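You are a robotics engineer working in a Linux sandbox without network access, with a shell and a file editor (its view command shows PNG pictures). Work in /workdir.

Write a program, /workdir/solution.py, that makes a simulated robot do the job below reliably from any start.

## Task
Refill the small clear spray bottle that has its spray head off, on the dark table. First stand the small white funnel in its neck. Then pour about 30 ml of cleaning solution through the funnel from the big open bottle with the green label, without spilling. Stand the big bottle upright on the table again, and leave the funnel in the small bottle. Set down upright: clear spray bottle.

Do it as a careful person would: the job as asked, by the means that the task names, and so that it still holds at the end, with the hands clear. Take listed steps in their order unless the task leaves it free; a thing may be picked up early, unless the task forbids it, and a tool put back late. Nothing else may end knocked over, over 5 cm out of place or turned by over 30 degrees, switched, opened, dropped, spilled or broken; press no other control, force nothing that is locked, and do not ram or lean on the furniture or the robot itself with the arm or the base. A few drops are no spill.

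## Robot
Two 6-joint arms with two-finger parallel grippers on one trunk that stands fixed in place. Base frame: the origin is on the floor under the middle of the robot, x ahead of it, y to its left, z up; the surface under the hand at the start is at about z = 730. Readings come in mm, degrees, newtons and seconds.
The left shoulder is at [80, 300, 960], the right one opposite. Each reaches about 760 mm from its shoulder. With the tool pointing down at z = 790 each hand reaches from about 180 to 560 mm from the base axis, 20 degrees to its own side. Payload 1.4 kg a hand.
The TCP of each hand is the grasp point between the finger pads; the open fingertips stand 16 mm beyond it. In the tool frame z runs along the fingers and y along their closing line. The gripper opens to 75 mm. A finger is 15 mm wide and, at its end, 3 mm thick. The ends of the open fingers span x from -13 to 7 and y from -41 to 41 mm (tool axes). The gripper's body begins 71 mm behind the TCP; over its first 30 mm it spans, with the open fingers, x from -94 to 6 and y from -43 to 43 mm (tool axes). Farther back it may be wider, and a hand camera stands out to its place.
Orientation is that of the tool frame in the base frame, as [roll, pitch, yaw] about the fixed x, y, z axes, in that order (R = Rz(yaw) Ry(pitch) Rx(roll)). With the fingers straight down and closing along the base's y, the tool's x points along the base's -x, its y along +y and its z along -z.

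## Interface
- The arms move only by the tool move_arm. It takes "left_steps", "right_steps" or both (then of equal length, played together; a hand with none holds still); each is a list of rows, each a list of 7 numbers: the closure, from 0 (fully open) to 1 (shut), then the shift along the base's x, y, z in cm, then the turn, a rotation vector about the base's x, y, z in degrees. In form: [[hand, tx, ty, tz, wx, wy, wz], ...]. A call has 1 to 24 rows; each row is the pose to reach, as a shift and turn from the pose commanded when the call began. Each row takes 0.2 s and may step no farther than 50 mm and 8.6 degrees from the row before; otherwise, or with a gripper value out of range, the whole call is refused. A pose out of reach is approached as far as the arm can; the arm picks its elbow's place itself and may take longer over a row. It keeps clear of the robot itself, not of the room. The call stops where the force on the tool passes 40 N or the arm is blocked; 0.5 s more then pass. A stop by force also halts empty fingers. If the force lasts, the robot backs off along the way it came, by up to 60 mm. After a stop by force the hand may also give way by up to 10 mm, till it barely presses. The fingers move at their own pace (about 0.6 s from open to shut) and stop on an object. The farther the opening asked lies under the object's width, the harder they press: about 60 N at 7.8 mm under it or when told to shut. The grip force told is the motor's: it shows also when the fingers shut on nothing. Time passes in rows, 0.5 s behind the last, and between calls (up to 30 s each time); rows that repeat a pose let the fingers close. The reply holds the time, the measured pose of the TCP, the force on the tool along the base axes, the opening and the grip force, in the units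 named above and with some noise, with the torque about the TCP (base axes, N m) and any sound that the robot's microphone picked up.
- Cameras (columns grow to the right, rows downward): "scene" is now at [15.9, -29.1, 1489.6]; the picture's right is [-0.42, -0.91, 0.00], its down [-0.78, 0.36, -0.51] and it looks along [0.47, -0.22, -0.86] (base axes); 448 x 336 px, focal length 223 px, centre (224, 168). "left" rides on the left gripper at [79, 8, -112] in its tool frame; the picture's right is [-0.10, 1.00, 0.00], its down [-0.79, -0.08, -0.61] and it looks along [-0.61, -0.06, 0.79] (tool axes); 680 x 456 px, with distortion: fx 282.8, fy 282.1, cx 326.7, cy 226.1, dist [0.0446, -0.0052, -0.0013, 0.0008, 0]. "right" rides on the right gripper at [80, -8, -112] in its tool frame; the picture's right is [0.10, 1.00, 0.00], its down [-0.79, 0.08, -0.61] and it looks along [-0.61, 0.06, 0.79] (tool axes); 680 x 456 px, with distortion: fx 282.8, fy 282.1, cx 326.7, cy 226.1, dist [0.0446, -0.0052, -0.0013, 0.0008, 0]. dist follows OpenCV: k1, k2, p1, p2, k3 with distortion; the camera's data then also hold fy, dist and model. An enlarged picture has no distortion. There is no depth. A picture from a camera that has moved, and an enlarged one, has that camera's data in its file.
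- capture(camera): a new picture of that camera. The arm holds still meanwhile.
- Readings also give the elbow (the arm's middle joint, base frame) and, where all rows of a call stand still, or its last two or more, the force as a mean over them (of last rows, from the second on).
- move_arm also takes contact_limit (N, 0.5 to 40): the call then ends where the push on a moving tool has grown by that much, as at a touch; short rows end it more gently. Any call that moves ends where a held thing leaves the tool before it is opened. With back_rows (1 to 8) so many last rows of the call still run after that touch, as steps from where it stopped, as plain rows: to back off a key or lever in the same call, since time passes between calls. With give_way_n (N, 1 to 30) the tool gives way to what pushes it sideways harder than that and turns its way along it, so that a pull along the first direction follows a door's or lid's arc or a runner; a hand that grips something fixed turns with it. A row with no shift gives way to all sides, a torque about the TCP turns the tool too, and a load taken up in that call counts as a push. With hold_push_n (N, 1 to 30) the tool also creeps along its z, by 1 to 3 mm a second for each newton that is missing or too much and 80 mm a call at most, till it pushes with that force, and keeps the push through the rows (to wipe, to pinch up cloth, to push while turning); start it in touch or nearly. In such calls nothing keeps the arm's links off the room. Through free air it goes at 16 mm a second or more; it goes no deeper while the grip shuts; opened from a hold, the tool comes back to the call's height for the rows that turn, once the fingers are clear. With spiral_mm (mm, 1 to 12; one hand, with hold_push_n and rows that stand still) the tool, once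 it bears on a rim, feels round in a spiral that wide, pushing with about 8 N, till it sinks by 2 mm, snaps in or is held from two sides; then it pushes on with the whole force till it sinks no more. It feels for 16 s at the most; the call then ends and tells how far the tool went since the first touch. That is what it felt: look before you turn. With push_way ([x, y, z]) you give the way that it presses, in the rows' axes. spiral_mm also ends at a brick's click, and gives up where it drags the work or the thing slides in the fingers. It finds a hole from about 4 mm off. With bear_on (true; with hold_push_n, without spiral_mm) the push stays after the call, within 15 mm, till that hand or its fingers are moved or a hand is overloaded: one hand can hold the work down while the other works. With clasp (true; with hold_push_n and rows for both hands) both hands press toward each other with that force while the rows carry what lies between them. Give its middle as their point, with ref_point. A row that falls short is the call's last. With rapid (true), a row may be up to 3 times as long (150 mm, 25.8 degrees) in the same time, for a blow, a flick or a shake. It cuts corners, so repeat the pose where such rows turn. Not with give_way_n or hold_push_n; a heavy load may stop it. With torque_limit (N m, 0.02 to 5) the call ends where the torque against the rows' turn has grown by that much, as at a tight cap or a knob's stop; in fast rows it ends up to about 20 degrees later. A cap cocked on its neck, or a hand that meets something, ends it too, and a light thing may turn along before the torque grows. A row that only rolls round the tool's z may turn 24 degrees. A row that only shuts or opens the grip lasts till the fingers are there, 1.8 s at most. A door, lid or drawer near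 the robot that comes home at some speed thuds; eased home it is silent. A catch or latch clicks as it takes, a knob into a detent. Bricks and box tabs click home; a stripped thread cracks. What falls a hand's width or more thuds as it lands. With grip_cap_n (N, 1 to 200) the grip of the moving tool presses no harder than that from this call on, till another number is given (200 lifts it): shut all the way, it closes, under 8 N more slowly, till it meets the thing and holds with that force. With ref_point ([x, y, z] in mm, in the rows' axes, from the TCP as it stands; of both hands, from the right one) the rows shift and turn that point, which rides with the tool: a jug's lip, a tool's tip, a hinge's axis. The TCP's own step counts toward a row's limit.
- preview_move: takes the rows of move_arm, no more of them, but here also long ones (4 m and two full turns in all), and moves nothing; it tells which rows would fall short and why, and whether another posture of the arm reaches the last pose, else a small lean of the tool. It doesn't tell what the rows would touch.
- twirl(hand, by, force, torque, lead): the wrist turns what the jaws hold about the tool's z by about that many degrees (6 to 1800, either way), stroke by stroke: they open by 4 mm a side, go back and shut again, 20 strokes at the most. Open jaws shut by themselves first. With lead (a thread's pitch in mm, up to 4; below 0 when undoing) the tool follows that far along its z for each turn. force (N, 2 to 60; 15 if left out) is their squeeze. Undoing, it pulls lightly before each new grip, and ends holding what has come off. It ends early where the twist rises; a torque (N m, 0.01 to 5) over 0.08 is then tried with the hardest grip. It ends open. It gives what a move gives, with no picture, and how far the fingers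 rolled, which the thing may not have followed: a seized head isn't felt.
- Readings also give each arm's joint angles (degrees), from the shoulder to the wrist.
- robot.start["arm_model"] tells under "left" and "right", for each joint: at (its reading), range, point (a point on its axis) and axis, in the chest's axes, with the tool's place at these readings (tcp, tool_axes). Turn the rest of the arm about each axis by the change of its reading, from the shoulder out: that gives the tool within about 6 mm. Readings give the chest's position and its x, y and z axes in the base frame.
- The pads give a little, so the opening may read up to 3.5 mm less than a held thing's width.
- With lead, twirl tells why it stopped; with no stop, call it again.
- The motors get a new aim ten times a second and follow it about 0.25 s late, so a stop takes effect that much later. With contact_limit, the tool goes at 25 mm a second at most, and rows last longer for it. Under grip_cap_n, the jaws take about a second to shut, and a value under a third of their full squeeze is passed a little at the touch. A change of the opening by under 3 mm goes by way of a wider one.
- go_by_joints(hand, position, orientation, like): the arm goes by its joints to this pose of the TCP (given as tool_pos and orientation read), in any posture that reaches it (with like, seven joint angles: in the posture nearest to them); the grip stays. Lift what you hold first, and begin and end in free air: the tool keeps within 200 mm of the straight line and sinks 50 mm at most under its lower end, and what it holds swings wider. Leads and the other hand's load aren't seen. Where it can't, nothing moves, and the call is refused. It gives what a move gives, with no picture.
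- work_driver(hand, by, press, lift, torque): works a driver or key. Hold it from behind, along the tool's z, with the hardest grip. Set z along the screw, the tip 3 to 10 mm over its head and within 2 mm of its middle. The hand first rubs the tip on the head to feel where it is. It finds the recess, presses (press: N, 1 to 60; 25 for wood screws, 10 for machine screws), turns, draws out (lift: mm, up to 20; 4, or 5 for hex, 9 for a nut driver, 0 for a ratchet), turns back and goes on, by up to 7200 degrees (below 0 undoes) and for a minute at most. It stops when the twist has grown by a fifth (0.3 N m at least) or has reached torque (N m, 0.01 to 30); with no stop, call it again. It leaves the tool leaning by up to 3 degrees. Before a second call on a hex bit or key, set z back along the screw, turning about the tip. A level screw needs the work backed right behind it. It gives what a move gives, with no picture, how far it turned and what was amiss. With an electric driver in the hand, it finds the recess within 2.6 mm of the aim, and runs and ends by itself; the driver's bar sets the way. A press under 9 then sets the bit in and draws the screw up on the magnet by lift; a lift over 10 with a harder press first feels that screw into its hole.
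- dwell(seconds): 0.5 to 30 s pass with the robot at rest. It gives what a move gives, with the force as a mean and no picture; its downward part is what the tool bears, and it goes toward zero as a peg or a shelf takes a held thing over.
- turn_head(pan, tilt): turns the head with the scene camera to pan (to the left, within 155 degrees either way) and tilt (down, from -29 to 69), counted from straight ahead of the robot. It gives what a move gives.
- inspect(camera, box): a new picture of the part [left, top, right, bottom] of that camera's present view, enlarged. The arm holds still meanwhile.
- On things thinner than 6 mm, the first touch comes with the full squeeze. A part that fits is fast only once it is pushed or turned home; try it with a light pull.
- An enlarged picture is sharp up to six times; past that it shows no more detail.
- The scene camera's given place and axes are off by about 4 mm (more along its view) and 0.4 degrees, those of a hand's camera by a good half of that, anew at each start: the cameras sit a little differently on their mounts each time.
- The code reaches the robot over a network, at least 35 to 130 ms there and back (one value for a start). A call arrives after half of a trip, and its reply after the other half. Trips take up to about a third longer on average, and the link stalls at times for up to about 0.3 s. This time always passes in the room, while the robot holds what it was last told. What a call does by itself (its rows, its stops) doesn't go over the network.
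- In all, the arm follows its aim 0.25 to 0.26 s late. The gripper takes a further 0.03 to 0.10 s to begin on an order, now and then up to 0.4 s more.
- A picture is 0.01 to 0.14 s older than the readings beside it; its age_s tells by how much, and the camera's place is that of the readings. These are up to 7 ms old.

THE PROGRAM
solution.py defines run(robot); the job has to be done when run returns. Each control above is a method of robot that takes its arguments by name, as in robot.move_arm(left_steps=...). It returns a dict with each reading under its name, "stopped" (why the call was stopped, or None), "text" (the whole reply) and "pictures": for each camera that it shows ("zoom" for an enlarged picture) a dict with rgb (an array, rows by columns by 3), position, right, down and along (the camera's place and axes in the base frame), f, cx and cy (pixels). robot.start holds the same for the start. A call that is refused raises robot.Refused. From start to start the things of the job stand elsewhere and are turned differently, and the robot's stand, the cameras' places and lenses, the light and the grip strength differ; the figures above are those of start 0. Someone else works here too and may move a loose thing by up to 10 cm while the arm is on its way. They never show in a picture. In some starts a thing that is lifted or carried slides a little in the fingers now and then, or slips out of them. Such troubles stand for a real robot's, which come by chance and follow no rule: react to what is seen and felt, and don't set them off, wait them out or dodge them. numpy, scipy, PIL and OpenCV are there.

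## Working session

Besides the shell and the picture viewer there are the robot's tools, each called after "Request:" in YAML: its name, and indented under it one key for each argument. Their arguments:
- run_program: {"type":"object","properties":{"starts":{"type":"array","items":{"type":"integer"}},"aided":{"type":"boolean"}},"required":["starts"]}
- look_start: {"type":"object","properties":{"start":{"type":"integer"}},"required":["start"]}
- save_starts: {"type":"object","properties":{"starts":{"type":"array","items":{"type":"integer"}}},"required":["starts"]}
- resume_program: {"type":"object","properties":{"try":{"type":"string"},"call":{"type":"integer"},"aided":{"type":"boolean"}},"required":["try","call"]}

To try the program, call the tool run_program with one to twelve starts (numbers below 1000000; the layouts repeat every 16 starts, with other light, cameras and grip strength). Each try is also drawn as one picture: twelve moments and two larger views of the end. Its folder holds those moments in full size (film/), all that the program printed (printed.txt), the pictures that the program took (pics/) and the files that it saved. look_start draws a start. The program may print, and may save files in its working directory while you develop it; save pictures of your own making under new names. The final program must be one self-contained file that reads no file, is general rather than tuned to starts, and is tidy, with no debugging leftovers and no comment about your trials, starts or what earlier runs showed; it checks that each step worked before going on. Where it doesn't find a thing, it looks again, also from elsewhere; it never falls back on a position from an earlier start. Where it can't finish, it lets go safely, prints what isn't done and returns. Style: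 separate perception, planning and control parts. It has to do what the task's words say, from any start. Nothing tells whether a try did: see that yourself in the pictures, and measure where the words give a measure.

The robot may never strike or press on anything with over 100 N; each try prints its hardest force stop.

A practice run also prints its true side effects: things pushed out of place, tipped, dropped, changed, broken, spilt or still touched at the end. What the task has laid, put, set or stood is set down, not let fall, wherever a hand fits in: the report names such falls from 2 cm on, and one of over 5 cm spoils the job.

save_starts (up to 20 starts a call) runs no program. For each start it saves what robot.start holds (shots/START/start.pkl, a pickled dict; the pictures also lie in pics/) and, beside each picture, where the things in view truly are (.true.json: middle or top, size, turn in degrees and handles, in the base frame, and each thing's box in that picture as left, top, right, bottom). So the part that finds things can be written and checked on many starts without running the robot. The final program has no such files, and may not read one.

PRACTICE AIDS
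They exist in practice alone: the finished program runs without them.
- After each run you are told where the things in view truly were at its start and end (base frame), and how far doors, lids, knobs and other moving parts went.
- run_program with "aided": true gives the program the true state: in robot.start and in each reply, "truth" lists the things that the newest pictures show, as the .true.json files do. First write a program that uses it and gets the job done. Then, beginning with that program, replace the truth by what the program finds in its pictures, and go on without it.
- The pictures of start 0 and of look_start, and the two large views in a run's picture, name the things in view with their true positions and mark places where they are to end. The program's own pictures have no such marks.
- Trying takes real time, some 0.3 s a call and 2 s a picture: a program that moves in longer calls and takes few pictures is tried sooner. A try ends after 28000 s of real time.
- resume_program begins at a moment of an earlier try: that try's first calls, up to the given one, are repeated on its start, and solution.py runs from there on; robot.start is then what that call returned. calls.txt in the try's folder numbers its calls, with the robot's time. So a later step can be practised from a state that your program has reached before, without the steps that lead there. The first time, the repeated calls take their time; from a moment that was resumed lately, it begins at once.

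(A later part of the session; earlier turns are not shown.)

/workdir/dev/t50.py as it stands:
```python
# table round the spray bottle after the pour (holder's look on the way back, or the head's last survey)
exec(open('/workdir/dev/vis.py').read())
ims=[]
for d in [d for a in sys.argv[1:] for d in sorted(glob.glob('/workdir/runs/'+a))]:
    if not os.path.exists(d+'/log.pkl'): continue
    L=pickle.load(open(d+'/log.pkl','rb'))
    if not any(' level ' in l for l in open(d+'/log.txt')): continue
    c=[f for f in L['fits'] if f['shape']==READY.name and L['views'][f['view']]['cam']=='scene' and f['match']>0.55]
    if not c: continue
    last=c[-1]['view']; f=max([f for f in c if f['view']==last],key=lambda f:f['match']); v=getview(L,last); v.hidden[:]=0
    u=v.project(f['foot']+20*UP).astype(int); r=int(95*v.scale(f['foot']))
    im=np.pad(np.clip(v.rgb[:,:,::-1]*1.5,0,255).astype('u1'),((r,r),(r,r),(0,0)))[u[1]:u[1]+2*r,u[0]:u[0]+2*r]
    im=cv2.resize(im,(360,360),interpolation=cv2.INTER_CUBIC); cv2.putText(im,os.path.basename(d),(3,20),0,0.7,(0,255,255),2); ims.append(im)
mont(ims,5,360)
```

Request:
run_program:
  starts: [194,195,197,198,200,201,202,203,204,205,206,207]
  aided: true

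```text
start 194: the program ran to its end; ended at 237 s after 208 calls; force stops 0; side effects: none; picture: runs/049_start194/film.png
truly, at the start (base frame, mm): small white funnel middle [274.0, 26.0, 760.0], turned -159.0 degrees; white-topped spray bottle middle [422.0, -76.0, 777.0], turned -60.0 degrees; solution bottle middle [780.0, -278.0, 808.0], turned -113.0 degrees; dark table top [600.0, 242.0, 730.0], turned 180.0 degrees; pink spray button middle [533.0, -151.0, 837.0], slid to -0.0 (shut 0.0, open 5.0); white spray button middle [427.0, -219.0, 740.0], slid to -0.0 (shut 0.0, open 5.0); pink spray head middle [533.0, -151.0, 805.0], turned -140.0 degrees; white spray head middle [457.0, -208.0, 740.0], turned 111.0 degrees; blue spray button middle [470.0, 600.0, 837.0], slid to -0.0 (shut 0.0, open 5.0); pink-topped spray bottle middle [533.0, -151.0, 776.0], turned -140.0 degrees; blue spray head middle [470.0, 600.0, 805.0], turned 0.0 degrees; dip tube of the white head middle [504.0, -188.0, 736.0], turned to 0.4 degrees (shut -32.0, open 32.0); purple spray button middle [589.0, -142.0, 837.0], slid to -0.0 (shut 0.0, open 5.0); dip tube of the pink head middle [536.0, -149.0, 756.0], turned to -0.1 degrees (shut -32.0, open 32.0); purple spray head middle [589.0, -142.0, 805.0], turned -30.0 degrees; blue-topped spray bottle middle [470.0, 600.0, 776.0], turned 0.0 degrees
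truly, at the end (base frame, mm): small white funnel middle [422.0, -76.0, 828.0], turned -90.0 degrees; white-topped spray bottle middle [422.0, -76.0, 777.0], turned -60.0 degrees; solution bottle middle [767.0, -277.0, 808.0], turned -113.0 degrees; dark table top [600.0, 242.0, 730.0], turned 180.0 degrees; white spray button middle [427.0, -219.0, 740.0], slid to -0.0 (shut 0.0, open 5.0); white spray head middle [457.0, -208.0, 740.0], turned 111.0 degrees; pink spray button middle [533.0, -151.0, 837.0], slid to -0.0 (shut 0.0, open 5.0); pink spray head middle [533.0, -151.0, 805.0], turned -140.0 degrees
truly, parts that move: pink spray button slides from 0 (shut) to 5 (open) mm: -0 at the start, -0 to -0 on the way, -0 at the end; white spray button slides from 0 (shut) to 5 (open) mm: -0 at the start, -0 to -0 on the way, -0 at the end; blue spray button slides from 0 (shut) to 5 (open) mm: -0 at the start, -0 to -0 on the way, -0 at the end; dip tube of the white head turns from -32 (shut) to 32 (open) degrees: 0.4 at the start, 0.4 to 0.4 on the way, 0.4 at the end; purple spray button slides from 0 (shut) to 5 (open) mm: -0 at the start, -0 to -0 on the way, -0 at the end; dip tube of the pink head turns from -32 (shut) to 32 (open) degrees: -0.1 at the start, -0.1 to -0.1 on the way, -0.1 at the end; dip tube of the purple head turns from -32 (shut) to 32 (open) degrees: -0.1 at the start, -0.1 to -0.1 on the way, -0.1 at the end; flip lid of the solution bottle turns from 0 (shut) to 150 (open) degrees: -0 at the start, -0 to -0 on the way, -0 at the end
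Trouble: the funnel isn't where it was.
Done: the funnel stands in the spray bottle, which holds about 28 ml.
real 922 cpu 49

start 195: the program ran to its end; ended at 205 s after 209 calls; force stops 0; side effects: none; picture: runs/049_start195/film.png
truly, at the start (base frame, mm): small white funnel middle [362.0, 208.0, 760.0], turned 26.0 degrees; white-topped spray bottle middle [451.0, 3.0, 777.0], turned 51.0 degrees; solution bottle middle [476.0, 317.0, 808.0], turned 151.0 degrees; dark table top [253.0, 595.0, 730.0], turned -135.0 degrees; pink spray button middle [450.0, 124.0, 837.0], slid to -0.0 (shut 0.0, open 5.0); purple spray button middle [485.0, 170.0, 837.0], slid to -0.0 (shut 0.0, open 5.0); pink spray head middle [450.0, 124.0, 805.0], turned -95.0 degrees; purple spray head middle [485.0, 170.0, 805.0], turned 15.0 degrees; white spray button middle [366.0, 41.0, 740.0], slid to -0.0 (shut 0.0, open 5.0); white spray head middle [378.0, 70.0, 740.0], turned -22.0 degrees; pink-topped spray bottle middle [450.0, 124.0, 776.0], turned -95.0 degrees; purple-topped spray bottle middle [485.0, 170.0, 776.0], turned 15.0 degrees; dip tube of the white head middle [399.0, 117.0, 737.0], turned to 0.3 degrees (shut -32.0, open 32.0); dip tube of the pink head middle [451.0, 127.0, 756.0], turned to -0.1 degrees (shut -32.0, open 32.0); dip tube of the purple head middle [483.0, 166.0, 756.0], turned to -0.1 degrees (shut -32.0, open 32.0)
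truly, at the end (base frame, mm): small white funnel middle [451.0, 3.0, 828.0], turned 12.0 degrees; white-topped spray bottle middle [451.0, 3.0, 777.0], turned 51.0 degrees; solution bottle middle [474.0, 318.0, 808.0], turned 140.0 degrees; dark table top [253.0, 595.0, 730.0], turned -135.0 degrees; pink spray button middle [450.0, 124.0, 837.0], slid to -0.0 (shut 0.0, open 5.0); purple spray button middle [485.0, 170.0, 837.0], slid to -0.0 (shut 0.0, open 5.0); pink spray head middle [450.0, 124.0, 805.0], turned -95.0 degrees; purple spray head middle [485.0, 170.0, 805.0], turned 15.0 degrees; pink-topped spray bottle middle [450.0, 124.0, 776.0], turned -95.0 degrees; purple-topped spray bottle middle [485.0, 170.0, 776.0], turned 15.0 degrees; dip tube of the white head middle [399.0, 117.0, 737.0], turned to 0.3 degrees (shut -32.0, open 32.0); dip tube of the pink head middle [451.0, 127.0, 756.0], turned to -0.1 degrees (shut -32.0, open 32.0); dip tube of the purple head middle [483.0, 166.0, 756.0], turned to -0.1 degrees (shut -32.0, open 32.0)
truly, parts that move: pink spray button slides from 0 (shut) to 5 (open) mm: -0 at the start, -0 to -0 on the way, -0 at the end; purple spray button slides from 0 (shut) to 5 (open) mm: -0 at the start, -0 to -0 on the way, -0 at the end; white spray button slides from 0 (shut) to 5 (open) mm: -0 at the start, -0 to -0 on the way, -0 at the end; dip tube of the white head turns from -32 (shut) to 32 (open) degrees: 0.3 at the start, 0.3 to 0.3 on the way, 0.3 at the end; dip tube of the pink head turns from -32 (shut) to 32 (open) degrees: -0.1 at the start, -0.1 to -0.1 on the way, -0.1 at the end; dip tube of the purple head turns from -32 (shut) to 32 (open) degrees: -0.1 at the start, -0.1 to -0.1 on the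 way, -0.1 at the end; flip lid of the solution bottle turns from 0 (shut) to 150 (open) degrees: -0 at the start, -0 to -0 on the way, -0 at the end
Done: the funnel stands in the spray bottle, which holds about 29 ml.
real 936 cpu 34

start 197: the program ran to its end; ended at 229 s after 181 calls; force stops 0; side effects: none; picture: runs/049_start197/film.png
truly, at the start (base frame, mm): small white funnel middle [404.0, -175.0, 760.0], turned 34.0 degrees; white-topped spray bottle middle [468.0, -337.0, 777.0], turned -92.0 degrees; solution bottle middle [686.0, -351.0, 808.0], turned 37.0 degrees; dark table top [600.0, 192.0, 730.0], turned -180.0 degrees; pink spray button middle [452.0, -281.0, 837.0], slid to -0.0 (shut 0.0, open 5.0); pink spray head middle [452.0, -281.0, 805.0], turned -140.0 degrees; white spray button middle [319.0, -286.0, 740.0], slid to -0.0 (shut 0.0, open 5.0); white spray head middle [347.0, -272.0, 740.0], turned 116.0 degrees; purple spray button middle [509.0, -273.0, 837.0], slid to -0.0 (shut 0.0, open 5.0); pink-topped spray bottle middle [452.0, -281.0, 776.0], turned -140.0 degrees; purple spray head middle [509.0, -273.0, 805.0], turned -30.0 degrees; dip tube of the white head middle [393.0, -251.0, 736.0], turned to 0.1 degrees (shut -32.0, open 32.0); dip tube of the pink head middle [455.0, -279.0, 756.0], turned to -0.1 degrees (shut -32.0, open 32.0); blue spray button middle [470.0, 550.0, 837.0], slid to -0.0 (shut 0.0, open 5.0); purple-topped spray bottle middle [509.0, -273.0, 776.0], turned -30.0 degrees; blue spray head middle [470.0, 550.0, 805.0], turned 0.0 degrees
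truly, at the end (base frame, mm): small white funnel middle [468.0, -337.0, 828.0], turned 71.0 degrees; white-topped spray bottle middle [468.0, -337.0, 777.0], turned -93.0 degrees; solution bottle middle [687.0, -350.0, 808.0], turned 36.0 degrees; dark table top [600.0, 192.0, 730.0], turned -180.0 degrees; pink spray button middle [452.0, -281.0, 837.0], slid to -0.0 (shut 0.0, open 5.0); pink spray head middle [452.0, -281.0, 805.0], turned -140.0 degrees; white spray button middle [319.0, -286.0, 740.0], slid to -0.0 (shut 0.0, open 5.0); white spray head middle [347.0, -272.0, 740.0], turned 116.0 degrees; purple spray button middle [509.0, -273.0, 837.0], slid to -0.0 (shut 0.0, open 5.0); purple spray head middle [509.0, -273.0, 805.0], turned -30.0 degrees; pink-topped spray bottle middle [452.0, -281.0, 776.0], turned -140.0 degrees; dip tube of the white head middle [393.0, -251.0, 736.0], turned to 0.1 degrees (shut -32.0, open 32.0); dip tube of the pink head middle [455.0, -279.0, 756.0], turned to -0.1 degrees (shut -32.0, open 32.0); purple-topped spray bottle middle [509.0, -273.0, 776.0], turned -30.0 degrees; blue spray button middle [470.0, 550.0, 837.0], slid to -0.0 (shut 0.0, open 5.0); dip tube of the purple head middle [505.0, -274.0, 756.0], turned to -0.1 degrees (shut -32.0, open 32.0)
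truly, parts that move: pink spray button slides from 0 (shut) to 5 (open) mm: -0 at the start, -0 to -0 on the way, -0 at the end; white spray button slides from 0 (shut) to 5 (open) mm: -0 at the start, -0 to -0 on the way, -0 at the end; purple spray button slides from 0 (shut) to 5 (open) mm: -0 at the start, -0 to -0 on the way, -0 at the end; dip tube of the white head turns from -32 (shut) to 32 (open) degrees: 0.1 at the start, 0.1 to 0.1 on the way, 0.1 at the end; dip tube of the pink head turns from -32 (shut) to 32 (open) degrees: -0.1 at the start, -0.1 to -0.1 on the way, -0.1 at the end; blue spray button slides from 0 (shut) to 5 (open) mm: -0 at the start, -0 to -0 on the way, -0 at the end; dip tube of the purple head turns from -32 (shut) to 32 (open) degrees: -0.1 at the start, -0.1 to -0.1 on the way, -0.1 at the end; flip lid of the solution bottle turns from 0 (shut) to 150 (open) degrees: -0 at the start, -0 to -0 on the way, -0 at the end
Trouble: the funnel isn't where it was.
Done: the funnel stands in the spray bottle, which holds about 30 ml.
real 908 cpu 50

start 198: the program ran to its end; ended at 218 s after 196 calls; force stops 0; side effects: none; picture: runs/049_start198/film.png
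truly, at the start (base frame, mm): small white funnel middle [288.0, -67.0, 760.0], turned -94.0 degrees; white-topped spray bottle middle [242.0, -213.0, 777.0], turned -39.0 degrees; solution bottle middle [680.0, -210.0, 808.0], turned -148.0 degrees; dark table top [600.0, 292.0, 730.0], turned -180.0 degrees; pink spray button middle [423.0, -181.0, 837.0], slid to -0.0 (shut 0.0, open 5.0); pink spray head middle [423.0, -181.0, 805.0], turned -140.0 degrees; purple spray button middle [480.0, -173.0, 837.0], slid to -0.0 (shut 0.0, open 5.0); purple spray head middle [480.0, -173.0, 805.0], turned -30.0 degrees; pink-topped spray bottle middle [423.0, -181.0, 776.0], turned -140.0 degrees; dip tube of the pink head middle [426.0, -179.0, 756.0], turned to -0.1 degrees (shut -32.0, open 32.0); purple-topped spray bottle middle [480.0, -173.0, 776.0], turned -30.0 degrees; dip tube of the purple head middle [476.0, -174.0, 756.0], turned to -0.1 degrees (shut -32.0, open 32.0); blue spray button middle [470.0, 650.0, 837.0], slid to -0.0 (shut 0.0, open 5.0); blue spray head middle [470.0, 650.0, 805.0], turned 0.0 degrees
truly, at the end (base frame, mm): small white funnel middle [242.0, -213.0, 828.0], turned -159.0 degrees; white-topped spray bottle middle [242.0, -213.0, 777.0], turned -39.0 degrees; solution bottle middle [670.0, -209.0, 808.0], turned -156.0 degrees; dark table top [600.0, 292.0, 730.0], turned -180.0 degrees; pink spray button middle [423.0, -181.0, 837.0], slid to -0.0 (shut 0.0, open 5.0); pink spray head middle [423.0, -181.0, 805.0], turned -140.0 degrees; purple spray button middle [480.0, -173.0, 837.0], slid to -0.0 (shut 0.0, open 5.0); purple spray head middle [480.0, -173.0, 805.0], turned -30.0 degrees; pink-topped spray bottle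 middle [423.0, -181.0, 776.0], turned -140.0 degrees; dip tube of the pink head middle [426.0, -179.0, 756.0], turned to -0.1 degrees (shut -32.0, open 32.0); purple-topped spray bottle middle [480.0, -173.0, 776.0], turned -30.0 degrees; dip tube of the purple head middle [476.0, -174.0, 756.0], turned to -0.1 degrees (shut -32.0, open 32.0)
truly, parts that move: pink spray button slides from 0 (shut) to 5 (open) mm: -0 at the start, -0 to -0 on the way, -0 at the end; purple spray button slides from 0 (shut) to 5 (open) mm: -0 at the start, -0 to -0 on the way, -0 at the end; dip tube of the pink head turns from -32 (shut) to 32 (open) degrees: -0.1 at the start, -0.1 to -0.1 on the way, -0.1 at the end; dip tube of the purple head turns from -32 (shut) to 32 (open) degrees: -0.1 at the start, -0.1 to -0.1 on the way, -0.1 at the end; blue spray button slides from 0 (shut) to 5 (open) mm: -0 at the start, -0 to -0 on the way, -0 at the end; white spray button slides from 0 (shut) to 5 (open) mm: -0 at the start, -0 to -0 on the way, -0 at the end; flip lid of the solution bottle turns from 0 (shut) to 150 (open) degrees: -0 at the start, -0 to -0 on the way, -0 at the end
Done: the funnel stands in the spray bottle, which holds about 33 ml.
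real 994 cpu 43

start 200: the program ran to its end; ended at 199 s after 179 calls; force stops 0; side effects: none; picture: runs/049_start200/film.png
truly, at the start (base frame, mm): small white funnel middle [262.0, 12.0, 760.0], turned 65.0 degrees; white-topped spray bottle middle [416.0, -78.0, 777.0], turned 13.0 degrees; solution bottle middle [683.0, -223.0, 808.0], turned 38.0 degrees; dark table top [600.0, 292.0, 730.0], turned 180.0 degrees; pink spray button middle [533.0, -146.0, 837.0], slid to -0.0 (shut 0.0, open 5.0); white spray button middle [427.0, -220.0, 741.0], slid to -0.0 (shut 0.0, open 5.0); pink spray head middle [533.0, -146.0, 805.0], turned -140.0 degrees; white spray head middle [458.0, -214.0, 740.0], turned 102.0 degrees; pink-topped spray bottle middle [533.0, -146.0, 776.0], turned -140.0 degrees; purple spray button middle [589.0, -137.0, 837.0], slid to -0.0 (shut 0.0, open 5.0); dip tube of the white head middle [507.0, -200.0, 736.0], turned to 0.2 degrees (shut -32.0, open 32.0); purple spray head middle [589.0, -137.0, 805.0], turned -30.0 degrees; dip tube of the pink head middle [536.0, -144.0, 756.0], turned to -0.1 degrees (shut -32.0, open 32.0); purple-topped spray bottle middle [589.0, -137.0, 776.0], turned -30.0 degrees; dip tube of the purple head middle [585.0, -139.0, 756.0], turned to -0.1 degrees (shut -32.0, open 32.0); blue spray button middle [470.0, 650.0, 837.0], slid to -0.0 (shut 0.0, open 5.0)
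truly, at the end (base frame, mm): small white funnel middle [416.0, -78.0, 828.0], turned 19.0 degrees; white-topped spray bottle middle [416.0, -78.0, 777.0], turned 13.0 degrees; solution bottle middle [685.0, -224.0, 808.0], turned 50.0 degrees; dark table top [600.0, 292.0, 730.0], turned 180.0 degrees; white spray button middle [427.0, -220.0, 741.0], slid to -0.0 (shut 0.0, open 5.0); white spray head middle [458.0, -214.0, 740.0], turned 102.0 degrees; pink spray button middle [533.0, -146.0, 837.0], slid to -0.0 (shut 0.0, open 5.0); pink spray head middle [533.0, -146.0, 805.0], turned -140.0 degrees
truly, parts that move: pink spray button slides from 0 (shut) to 5 (open) mm: -0 at the start, -0 to -0 on the way, -0 at the end; white spray button slides from 0 (shut) to 5 (open) mm: -0 at the start, -0 to -0 on the way, -0 at the end; purple spray button slides from 0 (shut) to 5 (open) mm: -0 at the start, -0 to -0 on the way, -0 at the end; dip tube of the white head turns from -32 (shut) to 32 (open) degrees: 0.2 at the start, 0.2 to 0.2 on the way, 0.2 at the end; dip tube of the pink head turns from -32 (shut) to 32 (open) degrees: -0.1 at the start, -0.1 to -0.1 on the way, -0.1 at the end; dip tube of the purple head turns from -32 (shut) to 32 (open) degrees: -0.1 at the start, -0.1 to -0.1 on the way, -0.1 at the end; blue spray button slides from 0 (shut) to 5 (open) mm: -0 at the start, -0 to -0 on the way, -0 at the end; flip lid of the solution bottle turns from 0 (shut) to 150 (open) degrees: -0 at the start, -0 to -0 on the way, -0 at the end
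Done: the funnel stands in the spray bottle, which holds about 30 ml.
real 866 cpu 36

start 201: the program ran to its end; ended at 260 s after 223 calls; force stops 0; side effects: none; picture: runs/049_start201/film.png
truly, at the start (base frame, mm): small white funnel middle [203.0, -4.0, 760.0], turned 0.0 degrees; white-topped spray bottle middle [481.0, -194.0, 777.0], turned 99.0 degrees; solution bottle middle [693.0, -333.0, 808.0], turned 118.0 degrees; dark table top [600.0, 192.0, 730.0], turned 180.0 degrees; pink spray button middle [449.0, -281.0, 837.0], slid to -0.0 (shut 0.0, open 5.0); pink spray head middle [449.0, -281.0, 805.0], turned -140.0 degrees; white spray button middle [316.0, -287.0, 740.0], slid to -0.0 (shut 0.0, open 5.0); white spray head middle [344.0, -273.0, 740.0], turned 116.0 degrees; purple spray button middle [506.0, -273.0, 837.0], slid to -0.0 (shut 0.0, open 5.0); dip tube of the white head middle [390.0, -251.0, 736.0], turned to 0.1 degrees (shut -32.0, open 32.0); purple spray head middle [506.0, -273.0, 805.0], turned -30.0 degrees; pink-topped spray bottle middle [449.0, -281.0, 776.0], turned -140.0 degrees; dip tube of the pink head middle [452.0, -279.0, 756.0], turned to -0.1 degrees (shut -32.0, open 32.0); blue spray button middle [470.0, 550.0, 837.0], slid to -0.0 (shut 0.0, open 5.0); purple-topped spray bottle middle [506.0, -273.0, 776.0], turned -30.0 degrees; blue spray head middle [470.0, 550.0, 805.0], turned 0.0 degrees
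truly, at the end (base frame, mm): small white funnel middle [481.0, -194.0, 828.0], turned -90.0 degrees; white-topped spray bottle middle [481.0, -194.0, 777.0], turned 99.0 degrees; solution bottle middle [694.0, -335.0, 808.0], turned 117.0 degrees; dark table top [600.0, 192.0, 730.0], turned 180.0 degrees; pink spray button middle [449.0, -281.0, 837.0], slid to -0.0 (shut 0.0, open 5.0); pink spray head middle [449.0, -281.0, 805.0], turned -140.0 degrees; white spray button middle [316.0, -287.0, 740.0], slid to -0.0 (shut 0.0, open 5.0); white spray head middle [344.0, -273.0, 740.0], turned 116.0 degrees; purple spray button middle [506.0, -273.0, 837.0], slid to -0.0 (shut 0.0, open 5.0); purple spray head middle [506.0, -273.0, 805.0], turned -30.0 degrees; dip tube of the white head middle [390.0, -251.0, 736.0], turned to 0.1 degrees (shut -32.0, open 32.0); pink-topped spray bottle middle [449.0, -281.0, 776.0], turned -140.0 degrees; dip tube of the pink head middle [452.0, -279.0, 756.0], turned to -0.1 degrees (shut -32.0, open 32.0); purple-topped spray bottle middle [506.0, -273.0, 776.0], turned -30.0 degrees; dip tube of the purple head middle [502.0, -275.0, 756.0], turned to -0.1 degrees (shut -32.0, open 32.0); blue spray button middle [470.0, 550.0, 837.0], slid to -0.0 (shut 0.0, open 5.0)
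truly, parts that move: pink spray button slides from 0 (shut) to 5 (open) mm: -0 at the start, -0 to -0 on the way, -0 at the end; white spray button slides from 0 (shut) to 5 (open) mm: -0 at the start, -0 to -0 on the way, -0 at the end; purple spray button slides from 0 (shut) to 5 (open) mm: -0 at the start, -0 to -0 on the way, -0 at the end; dip tube of the white head turns from -32 (shut) to 32 (open) degrees: 0.1 at the start, 0.1 to 0.1 on the way, 0.1 at the end; dip tube of the pink head turns from -32 (shut) to 32 (open) degrees: -0.1 at the start, -0.1 to -0.1 on the way, -0.1 at the end; blue spray button slides from 0 (shut) to 5 (open) mm: -0 at the start, -0 to -0 on the way, -0 at the end; dip tube of the purple head turns from -32 (shut) to 32 (open) degrees: -0.1 at the start, -0.1 to -0.1 on the way, -0.1 at the end; flip lid of the solution bottle turns from 0 (shut) to 150 (open) degrees: -0 at the start, -0 to -0 on the way, -0 at the end
Done: the funnel stands in the spray bottle, which holds about 34 ml.
real 1021 cpu 53

start 202: the program ran to its end; ended at 198 s after 178 calls; force stops 0; side effects: none; picture: runs/049_start202/film.png
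truly, at the start (base frame, mm): small white funnel middle [529.0, -3.0, 760.0], turned -111.0 degrees; white-topped spray bottle middle [537.0, -253.0, 777.0], turned -132.0 degrees; solution bottle middle [701.0, -279.0, 808.0], turned -96.0 degrees; dark table top [600.0, 292.0, 730.0], turned 180.0 degrees; white spray button middle [504.0, -234.0, 740.0], slid to -0.0 (shut 0.0, open 5.0); white spray head middle [533.0, -222.0, 740.0], turned -68.0 degrees; pink spray button middle [617.0, -181.0, 837.0], slid to -0.0 (shut 0.0, open 5.0); pink spray head middle [617.0, -181.0, 805.0], turned -140.0 degrees; blue spray button middle [470.0, 650.0, 837.0], slid to -0.0 (shut 0.0, open 5.0); dip tube of the white head middle [581.0, -206.0, 737.0], turned to 0.3 degrees (shut -32.0, open 32.0); blue spray head middle [470.0, 650.0, 805.0], turned 0.0 degrees; pink-topped spray bottle middle [617.0, -181.0, 776.0], turned -140.0 degrees
truly, at the end (base frame, mm): small white funnel middle [537.0, -253.0, 828.0], turned -139.0 degrees; white-topped spray bottle middle [537.0, -253.0, 777.0], turned -132.0 degrees; solution bottle middle [706.0, -281.0, 808.0], turned -99.0 degrees; dark table top [600.0, 292.0, 730.0], turned 180.0 degrees
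truly, parts that move: white spray button slides from 0 (shut) to 5 (open) mm: -0 at the start, -0 to -0 on the way, -0 at the end; pink spray button slides from 0 (shut) to 5 (open) mm: -0 at the start, -0 to -0 on the way, -0 at the end; blue spray button slides from 0 (shut) to 5 (open) mm: -0 at the start, -0 to -0 on the way, -0 at the end; dip tube of the white head turns from -32 (shut) to 32 (open) degrees: 0.3 at the start, 0.3 to 0.3 on the way, 0.3 at the end; purple spray button slides from 0 (shut) to 5 (open) mm: -0 at the start, -0 to -0 on the way, -0 at the end; dip tube of the pink head turns from -32 (shut) to 32 (open) degrees: -0.1 at the start, -0.1 to -0.1 on the way, -0.1 at the end; dip tube of the purple head turns from -32 (shut) to 32 (open) degrees: -0.1 at the start, -0.1 to -0.1 on the way, -0.1 at the end; flip lid of the solution bottle turns from 0 (shut) to 150 (open) degrees: -0 at the start, -0 to -0 on the way, -0 at the end
Done: the funnel stands in the spray bottle, which holds about 29 ml.
real 886 cpu 42

start 203: the program ran to its end; ended at 210 s after 166 calls; force stops 0; side effects: none; picture: runs/049_start203/film.png
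truly, at the start (base frame, mm): small white funnel middle [588.0, 36.0, 760.0], turned -113.0 degrees; white-topped spray bottle middle [564.0, -82.0, 777.0], turned -1.0 degrees; solution bottle middle [753.0, -231.0, 808.0], turned 94.0 degrees; dark table top [600.0, 242.0, 730.0], turned 180.0 degrees; blue spray button middle [470.0, 600.0, 837.0], slid to -0.0 (shut 0.0, open 5.0); blue spray head middle [470.0, 600.0, 805.0], turned 0.0 degrees; white spray button middle [522.0, -310.0, 740.0], slid to -0.0 (shut 0.0, open 5.0); pink spray button middle [625.0, -231.0, 837.0], slid to -0.0 (shut 0.0, open 5.0); white spray head middle [552.0, -302.0, 740.0], turned 104.0 degrees; pink spray head middle [625.0, -231.0, 805.0], turned -140.0 degrees; blue-topped spray bottle middle [470.0, 600.0, 776.0], turned 0.0 degrees; pink-topped spray bottle middle [625.0, -231.0, 776.0], turned -140.0 degrees; dip tube of the white head middle [601.0, -286.0, 741.0], turned to -0.1 degrees (shut -32.0, open 32.0)
truly, at the end (base frame, mm): small white funnel middle [564.0, -82.0, 828.0], turned -114.0 degrees; white-topped spray bottle middle [564.0, -82.0, 777.0], turned -1.0 degrees; solution bottle middle [754.0, -231.0, 808.0], turned 95.0 degrees; dark table top [600.0, 242.0, 730.0], turned 180.0 degrees
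truly, parts that move: blue spray button slides from 0 (shut) to 5 (open) mm: -0 at the start, -0 to -0 on the way, -0 at the end; white spray button slides from 0 (shut) to 5 (open) mm: -0 at the start, -0 to -0 on the way, -0 at the end; pink spray button slides from 0 (shut) to 5 (open) mm: -0 at the start, -0 to -0 on the way, -0 at the end; dip tube of the white head turns from -32 (shut) to 32 (open) degrees: -0.1 at the start, -0.1 to -0.1 on the way, -0.1 at the end; flip lid of the solution bottle turns from 0 (shut) to 150 (open) degrees: -0 at the start, -0 to -0 on the way, -0 at the end; purple spray button slides from 0 (shut) to 5 (open) mm: -0 at the start, -0 to -0 on the way, -0 at the end; dip tube of the pink head turns from -32 (shut) to 32 (open) degrees: -0.1 at the start, -0.1 to -0.1 on the way, -0.1 at the end; dip tube of the purple head turns from -32 (shut) to 32 (open) degrees: -0.1 at the start, -0.1 to -0.1 on the way, -0.1 at the end
Done: the funnel stands in the spray bottle, which holds about 32 ml.
real 871 cpu 34

start 204: the program ran to its end; ended at 231 s after 220 calls; force stops 0; side effects: none; picture: runs/049_start204/film.png
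truly, at the start (base frame, mm): small white funnel middle [358.0, 188.0, 760.0], turned 158.0 degrees; white-topped spray bottle middle [483.0, 66.0, 777.0], turned -79.0 degrees; solution bottle middle [528.0, 299.0, 808.0], turned -23.0 degrees; dark table top [253.0, 595.0, 730.0], turned -135.0 degrees; pink spray button middle [473.0, 146.0, 837.0], slid to -0.0 (shut 0.0, open 5.0); pink spray head middle [473.0, 146.0, 805.0], turned -95.0 degrees; purple spray button middle [508.0, 192.0, 837.0], slid to -0.0 (shut 0.0, open 5.0); purple spray head middle [508.0, 192.0, 805.0], turned 15.0 degrees; white spray button middle [383.0, 48.0, 740.0], slid to -0.0 (shut 0.0, open 5.0); dip tube of the white head middle [410.0, 126.0, 736.0], turned to 0.1 degrees (shut -32.0, open 32.0); pink-topped spray bottle middle [473.0, 146.0, 776.0], turned -95.0 degrees; white spray head middle [393.0, 78.0, 740.0], turned 161.0 degrees; dip tube of the pink head middle [474.0, 150.0, 756.0], turned to -0.1 degrees (shut -32.0, open 32.0); purple-topped spray bottle middle [508.0, 192.0, 776.0], turned 15.0 degrees; dip tube of the purple head middle [506.0, 189.0, 756.0], turned to -0.1 degrees (shut -32.0, open 32.0)
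truly, at the end (base frame, mm): small white funnel middle [483.0, 66.0, 828.0], turned -78.0 degrees; white-topped spray bottle middle [483.0, 66.0, 777.0], turned -79.0 degrees; solution bottle middle [529.0, 300.0, 808.0], turned -22.0 degrees; dark table top [253.0, 595.0, 730.0], turned -135.0 degrees; pink spray button middle [473.0, 146.0, 837.0], slid to -0.0 (shut 0.0, open 5.0); purple spray button middle [508.0, 192.0, 837.0], slid to -0.0 (shut 0.0, open 5.0); pink spray head middle [473.0, 146.0, 805.0], turned -95.0 degrees; purple spray head middle [508.0, 192.0, 805.0], turned 15.0 degrees; pink-topped spray bottle middle [473.0, 146.0, 776.0], turned -95.0 degrees; dip tube of the white head middle [410.0, 126.0, 736.0], turned to 0.1 degrees (shut -32.0, open 32.0); purple-topped spray bottle middle [508.0, 192.0, 776.0], turned 15.0 degrees; dip tube of the pink head middle [474.0, 150.0, 756.0], turned to -0.1 degrees (shut -32.0, open 32.0)
truly, parts that move: pink spray button slides from 0 (shut) to 5 (open) mm: -0 at the start, -0 to -0 on the way, -0 at the end; purple spray button slides from 0 (shut) to 5 (open) mm: -0 at the start, -0 to -0 on the way, -0 at the end; white spray button slides from 0 (shut) to 5 (open) mm: -0 at the start, -0 to -0 on the way, -0 at the end; dip tube of the white head turns from -32 (shut) to 32 (open) degrees: 0.1 at the start, 0.1 to 0.1 on the way, 0.1 at the end; dip tube of the pink head turns from -32 (shut) to 32 (open) degrees: -0.1 at the start, -0.1 to -0.1 on the way, -0.1 at the end; dip tube of the purple head turns from -32 (shut) to 32 (open) degrees: -0.1 at the start, -0.1 to -0.1 on the way, -0.1 at the end; flip lid of the solution bottle turns from 0 (shut) to 150 (open) degrees: -0 at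 the start, -0 to -0 on the way, -0 at the end
Trouble: the funnel isn't where it was.
Done: the funnel stands in the spray bottle, which holds about 34 ml.
real 964 cpu 41

start 205: the program ran to its end; ended at 196 s after 167 calls; force stops 0; side effects: none; picture: runs/049_start205/film.png
truly, at the start (base frame, mm): small white funnel middle [364.0, -25.0, 760.0], turned 17.0 degrees; white-topped spray bottle middle [496.0, -96.0, 777.0], turned -83.0 degrees; solution bottle middle [704.0, -269.0, 808.0], turned 170.0 degrees; dark table top [650.0, 292.0, 730.0], turned 180.0 degrees; pink spray button middle [462.0, -181.0, 837.0], slid to -0.0 (shut 0.0, open 5.0); pink spray head middle [462.0, -181.0, 805.0], turned -140.0 degrees; white spray button middle [360.0, -258.0, 740.0], slid to -0.0 (shut 0.0, open 5.0); white spray head middle [391.0, -250.0, 740.0], turned 104.0 degrees; purple spray button middle [519.0, -173.0, 837.0], slid to -0.0 (shut 0.0, open 5.0); pink-topped spray bottle middle [462.0, -181.0, 776.0], turned -140.0 degrees; purple spray head middle [519.0, -173.0, 805.0], turned -30.0 degrees; dip tube of the pink head middle [465.0, -179.0, 756.0], turned to -0.1 degrees (shut -32.0, open 32.0); dip tube of the white head middle [440.0, -234.0, 741.0], turned to -0.1 degrees (shut -32.0, open 32.0); purple-topped spray bottle middle [519.0, -173.0, 776.0], turned -30.0 degrees; dip tube of the purple head middle [515.0, -175.0, 756.0], turned to -0.1 degrees (shut -32.0, open 32.0)
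truly, at the end (base frame, mm): small white funnel middle [496.0, -96.0, 828.0], turned 6.0 degrees; white-topped spray bottle middle [496.0, -96.0, 777.0], turned -83.0 degrees; solution bottle middle [706.0, -267.0, 808.0], turned 170.0 degrees; dark table top [650.0, 292.0, 730.0], turned 180.0 degrees; pink spray button middle [462.0, -181.0, 837.0], slid to -0.0 (shut 0.0, open 5.0); pink spray head middle [462.0, -181.0, 805.0], turned -140.0 degrees; white spray button middle [360.0, -258.0, 740.0], slid to -0.0 (shut 0.0, open 5.0); white spray head middle [391.0, -250.0, 740.0], turned 104.0 degrees; purple spray button middle [519.0, -173.0, 837.0], slid to -0.0 (shut 0.0, open 5.0); dip tube of the white head middle [440.0, -234.0, 741.0], turned to -0.1 degrees (shut -32.0, open 32.0); pink-topped spray bottle middle [462.0, -181.0, 776.0], turned -140.0 degrees; purple spray head middle [519.0, -173.0, 805.0], turned -30.0 degrees; dip tube of the pink head middle [465.0, -179.0, 756.0], turned to -0.1 degrees (shut -32.0, open 32.0)
truly, parts that move: pink spray button slides from 0 (shut) to 5 (open) mm: -0 at the start, -0 to -0 on the way, -0 at the end; white spray button slides from 0 (shut) to 5 (open) mm: -0 at the start, -0 to -0 on the way, -0 at the end; purple spray button slides from 0 (shut) to 5 (open) mm: -0 at the start, -0 to -0 on the way, -0 at the end; dip tube of the pink head turns from -32 (shut) to 32 (open) degrees: -0.1 at the start, -0.1 to -0.1 on the way, -0.1 at the end; dip tube of the white head turns from -32 (shut) to 32 (open) degrees: -0.1 at the start, -0.1 to -0.1 on the way, -0.1 at the end; dip tube of the purple head turns from -32 (shut) to 32 (open) degrees: -0.1 at the start, -0.1 to -0.1 on the way, -0.1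 at the end; flip lid of the solution bottle turns from 0 (shut) to 150 (open) degrees: -0 at the start, -0 to -0 on the way, -0 at the end
Done: the funnel stands in the spray bottle, which holds about 28 ml.
real 783 cpu 42

start 206: the program ran to its end; ended at 190 s after 179 calls; force stops 0; side effects: none; picture: runs/049_start206/film.png
truly, at the start (base frame, mm): small white funnel middle [480.0, -115.0, 760.0], turned 177.0 degrees; white-topped spray bottle middle [515.0, -209.0, 777.0], turned -49.0 degrees; solution bottle middle [737.0, -209.0, 808.0], turned -90.0 degrees; dark table top [600.0, 242.0, 730.0], turned 180.0 degrees; pink spray button middle [534.0, -318.0, 837.0], slid to -0.0 (shut 0.0, open 5.0); pink spray head middle [534.0, -318.0, 805.0], turned -140.0 degrees; white spray button middle [421.0, -333.0, 741.0], slid to -0.0 (shut 0.0, open 5.0); white spray head middle [453.0, -327.0, 740.0], turned 99.0 degrees; purple spray button middle [589.0, -309.0, 837.0], slid to -0.0 (shut 0.0, open 5.0); pink-topped spray bottle middle [534.0, -318.0, 776.0], turned -140.0 degrees; dip tube of the white head middle [502.0, -314.0, 738.0], turned to -0.0 degrees (shut -32.0, open 32.0); purple spray head middle [589.0, -309.0, 805.0], turned -30.0 degrees; dip tube of the pink head middle [537.0, -316.0, 756.0], turned to -0.0 degrees (shut -32.0, open 32.0); blue spray button middle [470.0, 600.0, 837.0], slid to -0.0 (shut 0.0, open 5.0); purple-topped spray bottle middle [589.0, -309.0, 776.0], turned -30.0 degrees; blue spray head middle [470.0, 600.0, 805.0], turned 0.0 degrees
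truly, at the end (base frame, mm): small white funnel middle [515.0, -209.0, 828.0], turned 177.0 degrees; white-topped spray bottle middle [515.0, -209.0, 777.0], turned -49.0 degrees; solution bottle middle [739.0, -208.0, 808.0], turned -90.0 degrees; dark table top [600.0, 242.0, 730.0], turned 180.0 degrees; pink spray button middle [534.0, -318.0, 837.0], slid to -0.0 (shut 0.0, open 5.0); white spray button middle [421.0, -333.0, 741.0], slid to -0.0 (shut 0.0, open 5.0); white spray head middle [453.0, -327.0, 740.0], turned 99.0 degrees; pink spray head middle [534.0, -318.0, 805.0], turned -140.0 degrees; purple spray button middle [589.0, -309.0, 837.0], slid to -0.0 (shut 0.0, open 5.0); pink-topped spray bottle middle [534.0, -318.0, 776.0], turned -140.0 degrees
truly, parts that move: pink spray button slides from 0 (shut) to 5 (open) mm: -0 at the start, -0 to -0 on the way, -0 at the end; white spray button slides from 0 (shut) to 5 (open) mm: -0 at the start, -0 to -0 on the way, -0 at the end; purple spray button slides from 0 (shut) to 5 (open) mm: -0 at the start, -0 to -0 on the way, -0 at the end; dip tube of the white head turns from -32 (shut) to 32 (open) degrees: -0 at the start, -0 to -0 on the way, -0 at the end; dip tube of the pink head turns from -32 (shut) to 32 (open) degrees: -0 at the start, -0 to -0 on the way, -0 at the end; blue spray button slides from 0 (shut) to 5 (open) mm: -0 at the start, -0 to -0 on the way, -0 at the end; dip tube of the purple head turns from -32 (shut) to 32 (open) degrees: -0.1 at the start, -0.1 to -0.1 on the way, -0.1 at the end; flip lid of the solution bottle turns from 0 (shut) to 150 (open) degrees: -0 at the start, -0 to -0 on the way, -0 at the end
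Done: the funnel stands in the spray bottle, which holds about 28 ml.
real 843 cpu 38

start 207: the program ran to its end; ended at 186 s after 162 calls; force stops 0; side effects: none; picture: runs/049_start207/film.png
truly, at the start (base frame, mm): small white funnel middle [373.0, -209.0, 760.0], turned 146.0 degrees; white-topped spray bottle middle [409.0, -364.0, 777.0], turned 30.0 degrees; solution bottle middle [740.0, -258.0, 808.0], turned 37.0 degrees; dark table top [650.0, 192.0, 730.0], turned -180.0 degrees; dip tube of the white head middle [313.0, -395.0, 737.0], turned to 0.3 degrees (shut -32.0, open 32.0); white spray head middle [352.0, -362.0, 740.0], turned 132.0 degrees; white spray button middle [375.0, -341.0, 740.0], slid to -0.0 (shut 0.0, open 5.0); blue spray button middle [520.0, 550.0, 837.0], slid to -0.0 (shut 0.0, open 5.0); pink spray button middle [583.0, -333.0, 837.0], slid to -0.0 (shut 0.0, open 5.0); blue spray head middle [520.0, 550.0, 805.0], turned 0.0 degrees; pink spray head middle [583.0, -333.0, 805.0], turned -140.0 degrees; blue-topped spray bottle middle [520.0, 550.0, 776.0], turned 0.0 degrees; pink-topped spray bottle middle [583.0, -333.0, 776.0], turned -140.0 degrees; purple spray button middle [639.0, -324.0, 837.0], slid to -0.0 (shut 0.0, open 5.0); dip tube of the pink head middle [586.0, -331.0, 756.0], turned to -0.1 degrees (shut -32.0, open 32.0); purple spray head middle [639.0, -324.0, 805.0], turned -30.0 degrees
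truly, at the end (base frame, mm): small white funnel middle [409.0, -364.0, 828.0], turned 119.0 degrees; white-topped spray bottle middle [409.0, -364.0, 777.0], turned 30.0 degrees; solution bottle middle [744.0, -257.0, 808.0], turned 38.0 degrees; dark table top [650.0, 192.0, 730.0], turned -180.0 degrees; dip tube of the white head middle [313.0, -395.0, 737.0], turned to 0.3 degrees (shut -32.0, open 32.0); white spray head middle [352.0, -362.0, 740.0], turned 132.0 degrees; white spray button middle [375.0, -341.0, 740.0], slid to -0.0 (shut 0.0, open 5.0); pink spray button middle [583.0, -333.0, 837.0], slid to -0.0 (shut 0.0, open 5.0); pink spray head middle [583.0, -333.0, 805.0], turned -140.0 degrees
truly, parts that move: dip tube of the white head turns from -32 (shut) to 32 (open) degrees: 0.3 at the start, 0.3 to 0.3 on the way, 0.3 at the end; white spray button slides from 0 (shut) to 5 (open) mm: -0 at the start, -0 to -0 on the way, -0 at the end; blue spray button slides from 0 (shut) to 5 (open) mm: -0 at the start, -0 to -0 on the way, -0 at the end; pink spray button slides from 0 (shut) to 5 (open) mm: -0 at the start, -0 to -0 on the way, -0 at the end; purple spray button slides from 0 (shut) to 5 (open) mm: -0 at the start, -0 to -0 on the way, -0 at the end; dip tube of the pink head turns from -32 (shut) to 32 (open) degrees: -0.1 at the start, -0.1 to -0.1 on the way, -0.1 at the end; dip tube of the purple head turns from -32 (shut) to 32 (open) degrees: -0.1 at the start, -0.1 to -0.1 on the way, -0.1 at the end; flip lid of the solution bottle turns from 0 (shut) to 150 (open) degrees: -0 at the start, -0 to -0 on the way, -0 at the end
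Done: the funnel stands in the spray bottle, which holds about 28 ml.
real 769 cpu 39
```

```bash
cd /workdir; cp -r src dev/src_ctx14a; python3 dev/t64.py '049*' | cut -c1-150; python3 dev/t50.py '049*'
```

```text
049_start194 right yaw  60 skew  15 p17 h108 tilt 80 | true ahead   2.1 up  29.3 | believed ahead   8.0 up  34.8 | centre err ahead  -5.9 left   7.3 u
049_start195  left yaw  15 skew  28 p25 h 78 tilt 80 | true ahead   8.5 up  40.3 | believed ahead   8.9 up  32.0 | centre err ahead  -0.4 left  -0.4 u
049_start197 right yaw -30 skew -28 p25 h 78 tilt 79 | true ahead   8.1 up  32.7 | believed ahead   7.8 up  38.1 | centre err ahead   0.4 left   1.6 u
049_start198 right yaw  90 skew  15 p33 h100 tilt 80 | true ahead   2.9 up  34.3 | believed ahead  -2.1 up  14.8 | centre err ahead  -6.1 left  -2.5 u
049_start200 right yaw -30 skew -15 p33 h 74 tilt 80 | true ahead   5.9 up  32.3 | believed ahead   8.5 up  35.9 | centre err ahead  -2.5 left  -0.1 u
049_start201 right yaw -30 skew -28 p25 h 78 tilt 79 | true ahead   2.5 up  42.7 | believed ahead   4.2 up  35.7 | centre err ahead  -2.0 left   6.7 u
049_start202 right yaw -45 skew -28 p25 h 78 tilt 80 | true ahead   7.2 up  37.3 | believed ahead   7.1 up  34.0 | centre err ahead   0.1 left  -0.7 u
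049_start203 right yaw -60 skew -45 p25 h110 tilt 79 | true ahead   2.0 up  37.7 | believed ahead   3.8 up  37.2 | centre err ahead  -1.8 left   3.9 u
049_start204  left yaw  30 skew  28 p25 h 78 tilt 79 | true ahead   4.1 up  38.7 | believed ahead   6.3 up  39.1 | centre err ahead  -2.2 left   1.1 u
049_start205 right yaw -30 skew -28 p25 h 78 tilt 79 | true ahead   3.1 up  37.7 | believed ahead   2.0 up  49.0 | centre err ahead  -1.0 left   3.1 u
049_start206 right yaw -45 skew -28 p25 h 78 tilt 79 | true ahead   2.2 up  35.7 | believed ahead   8.1 up  39.4 | centre err ahead  -5.8 left  -2.6 u
049_start207 right yaw-105 skew -15 p25 h100 tilt 80 | true ahead  -3.6 up  36.3 | believed ahead   5.4 up  39.9 | centre err ahead  -9.0 left  -1.8 u
```

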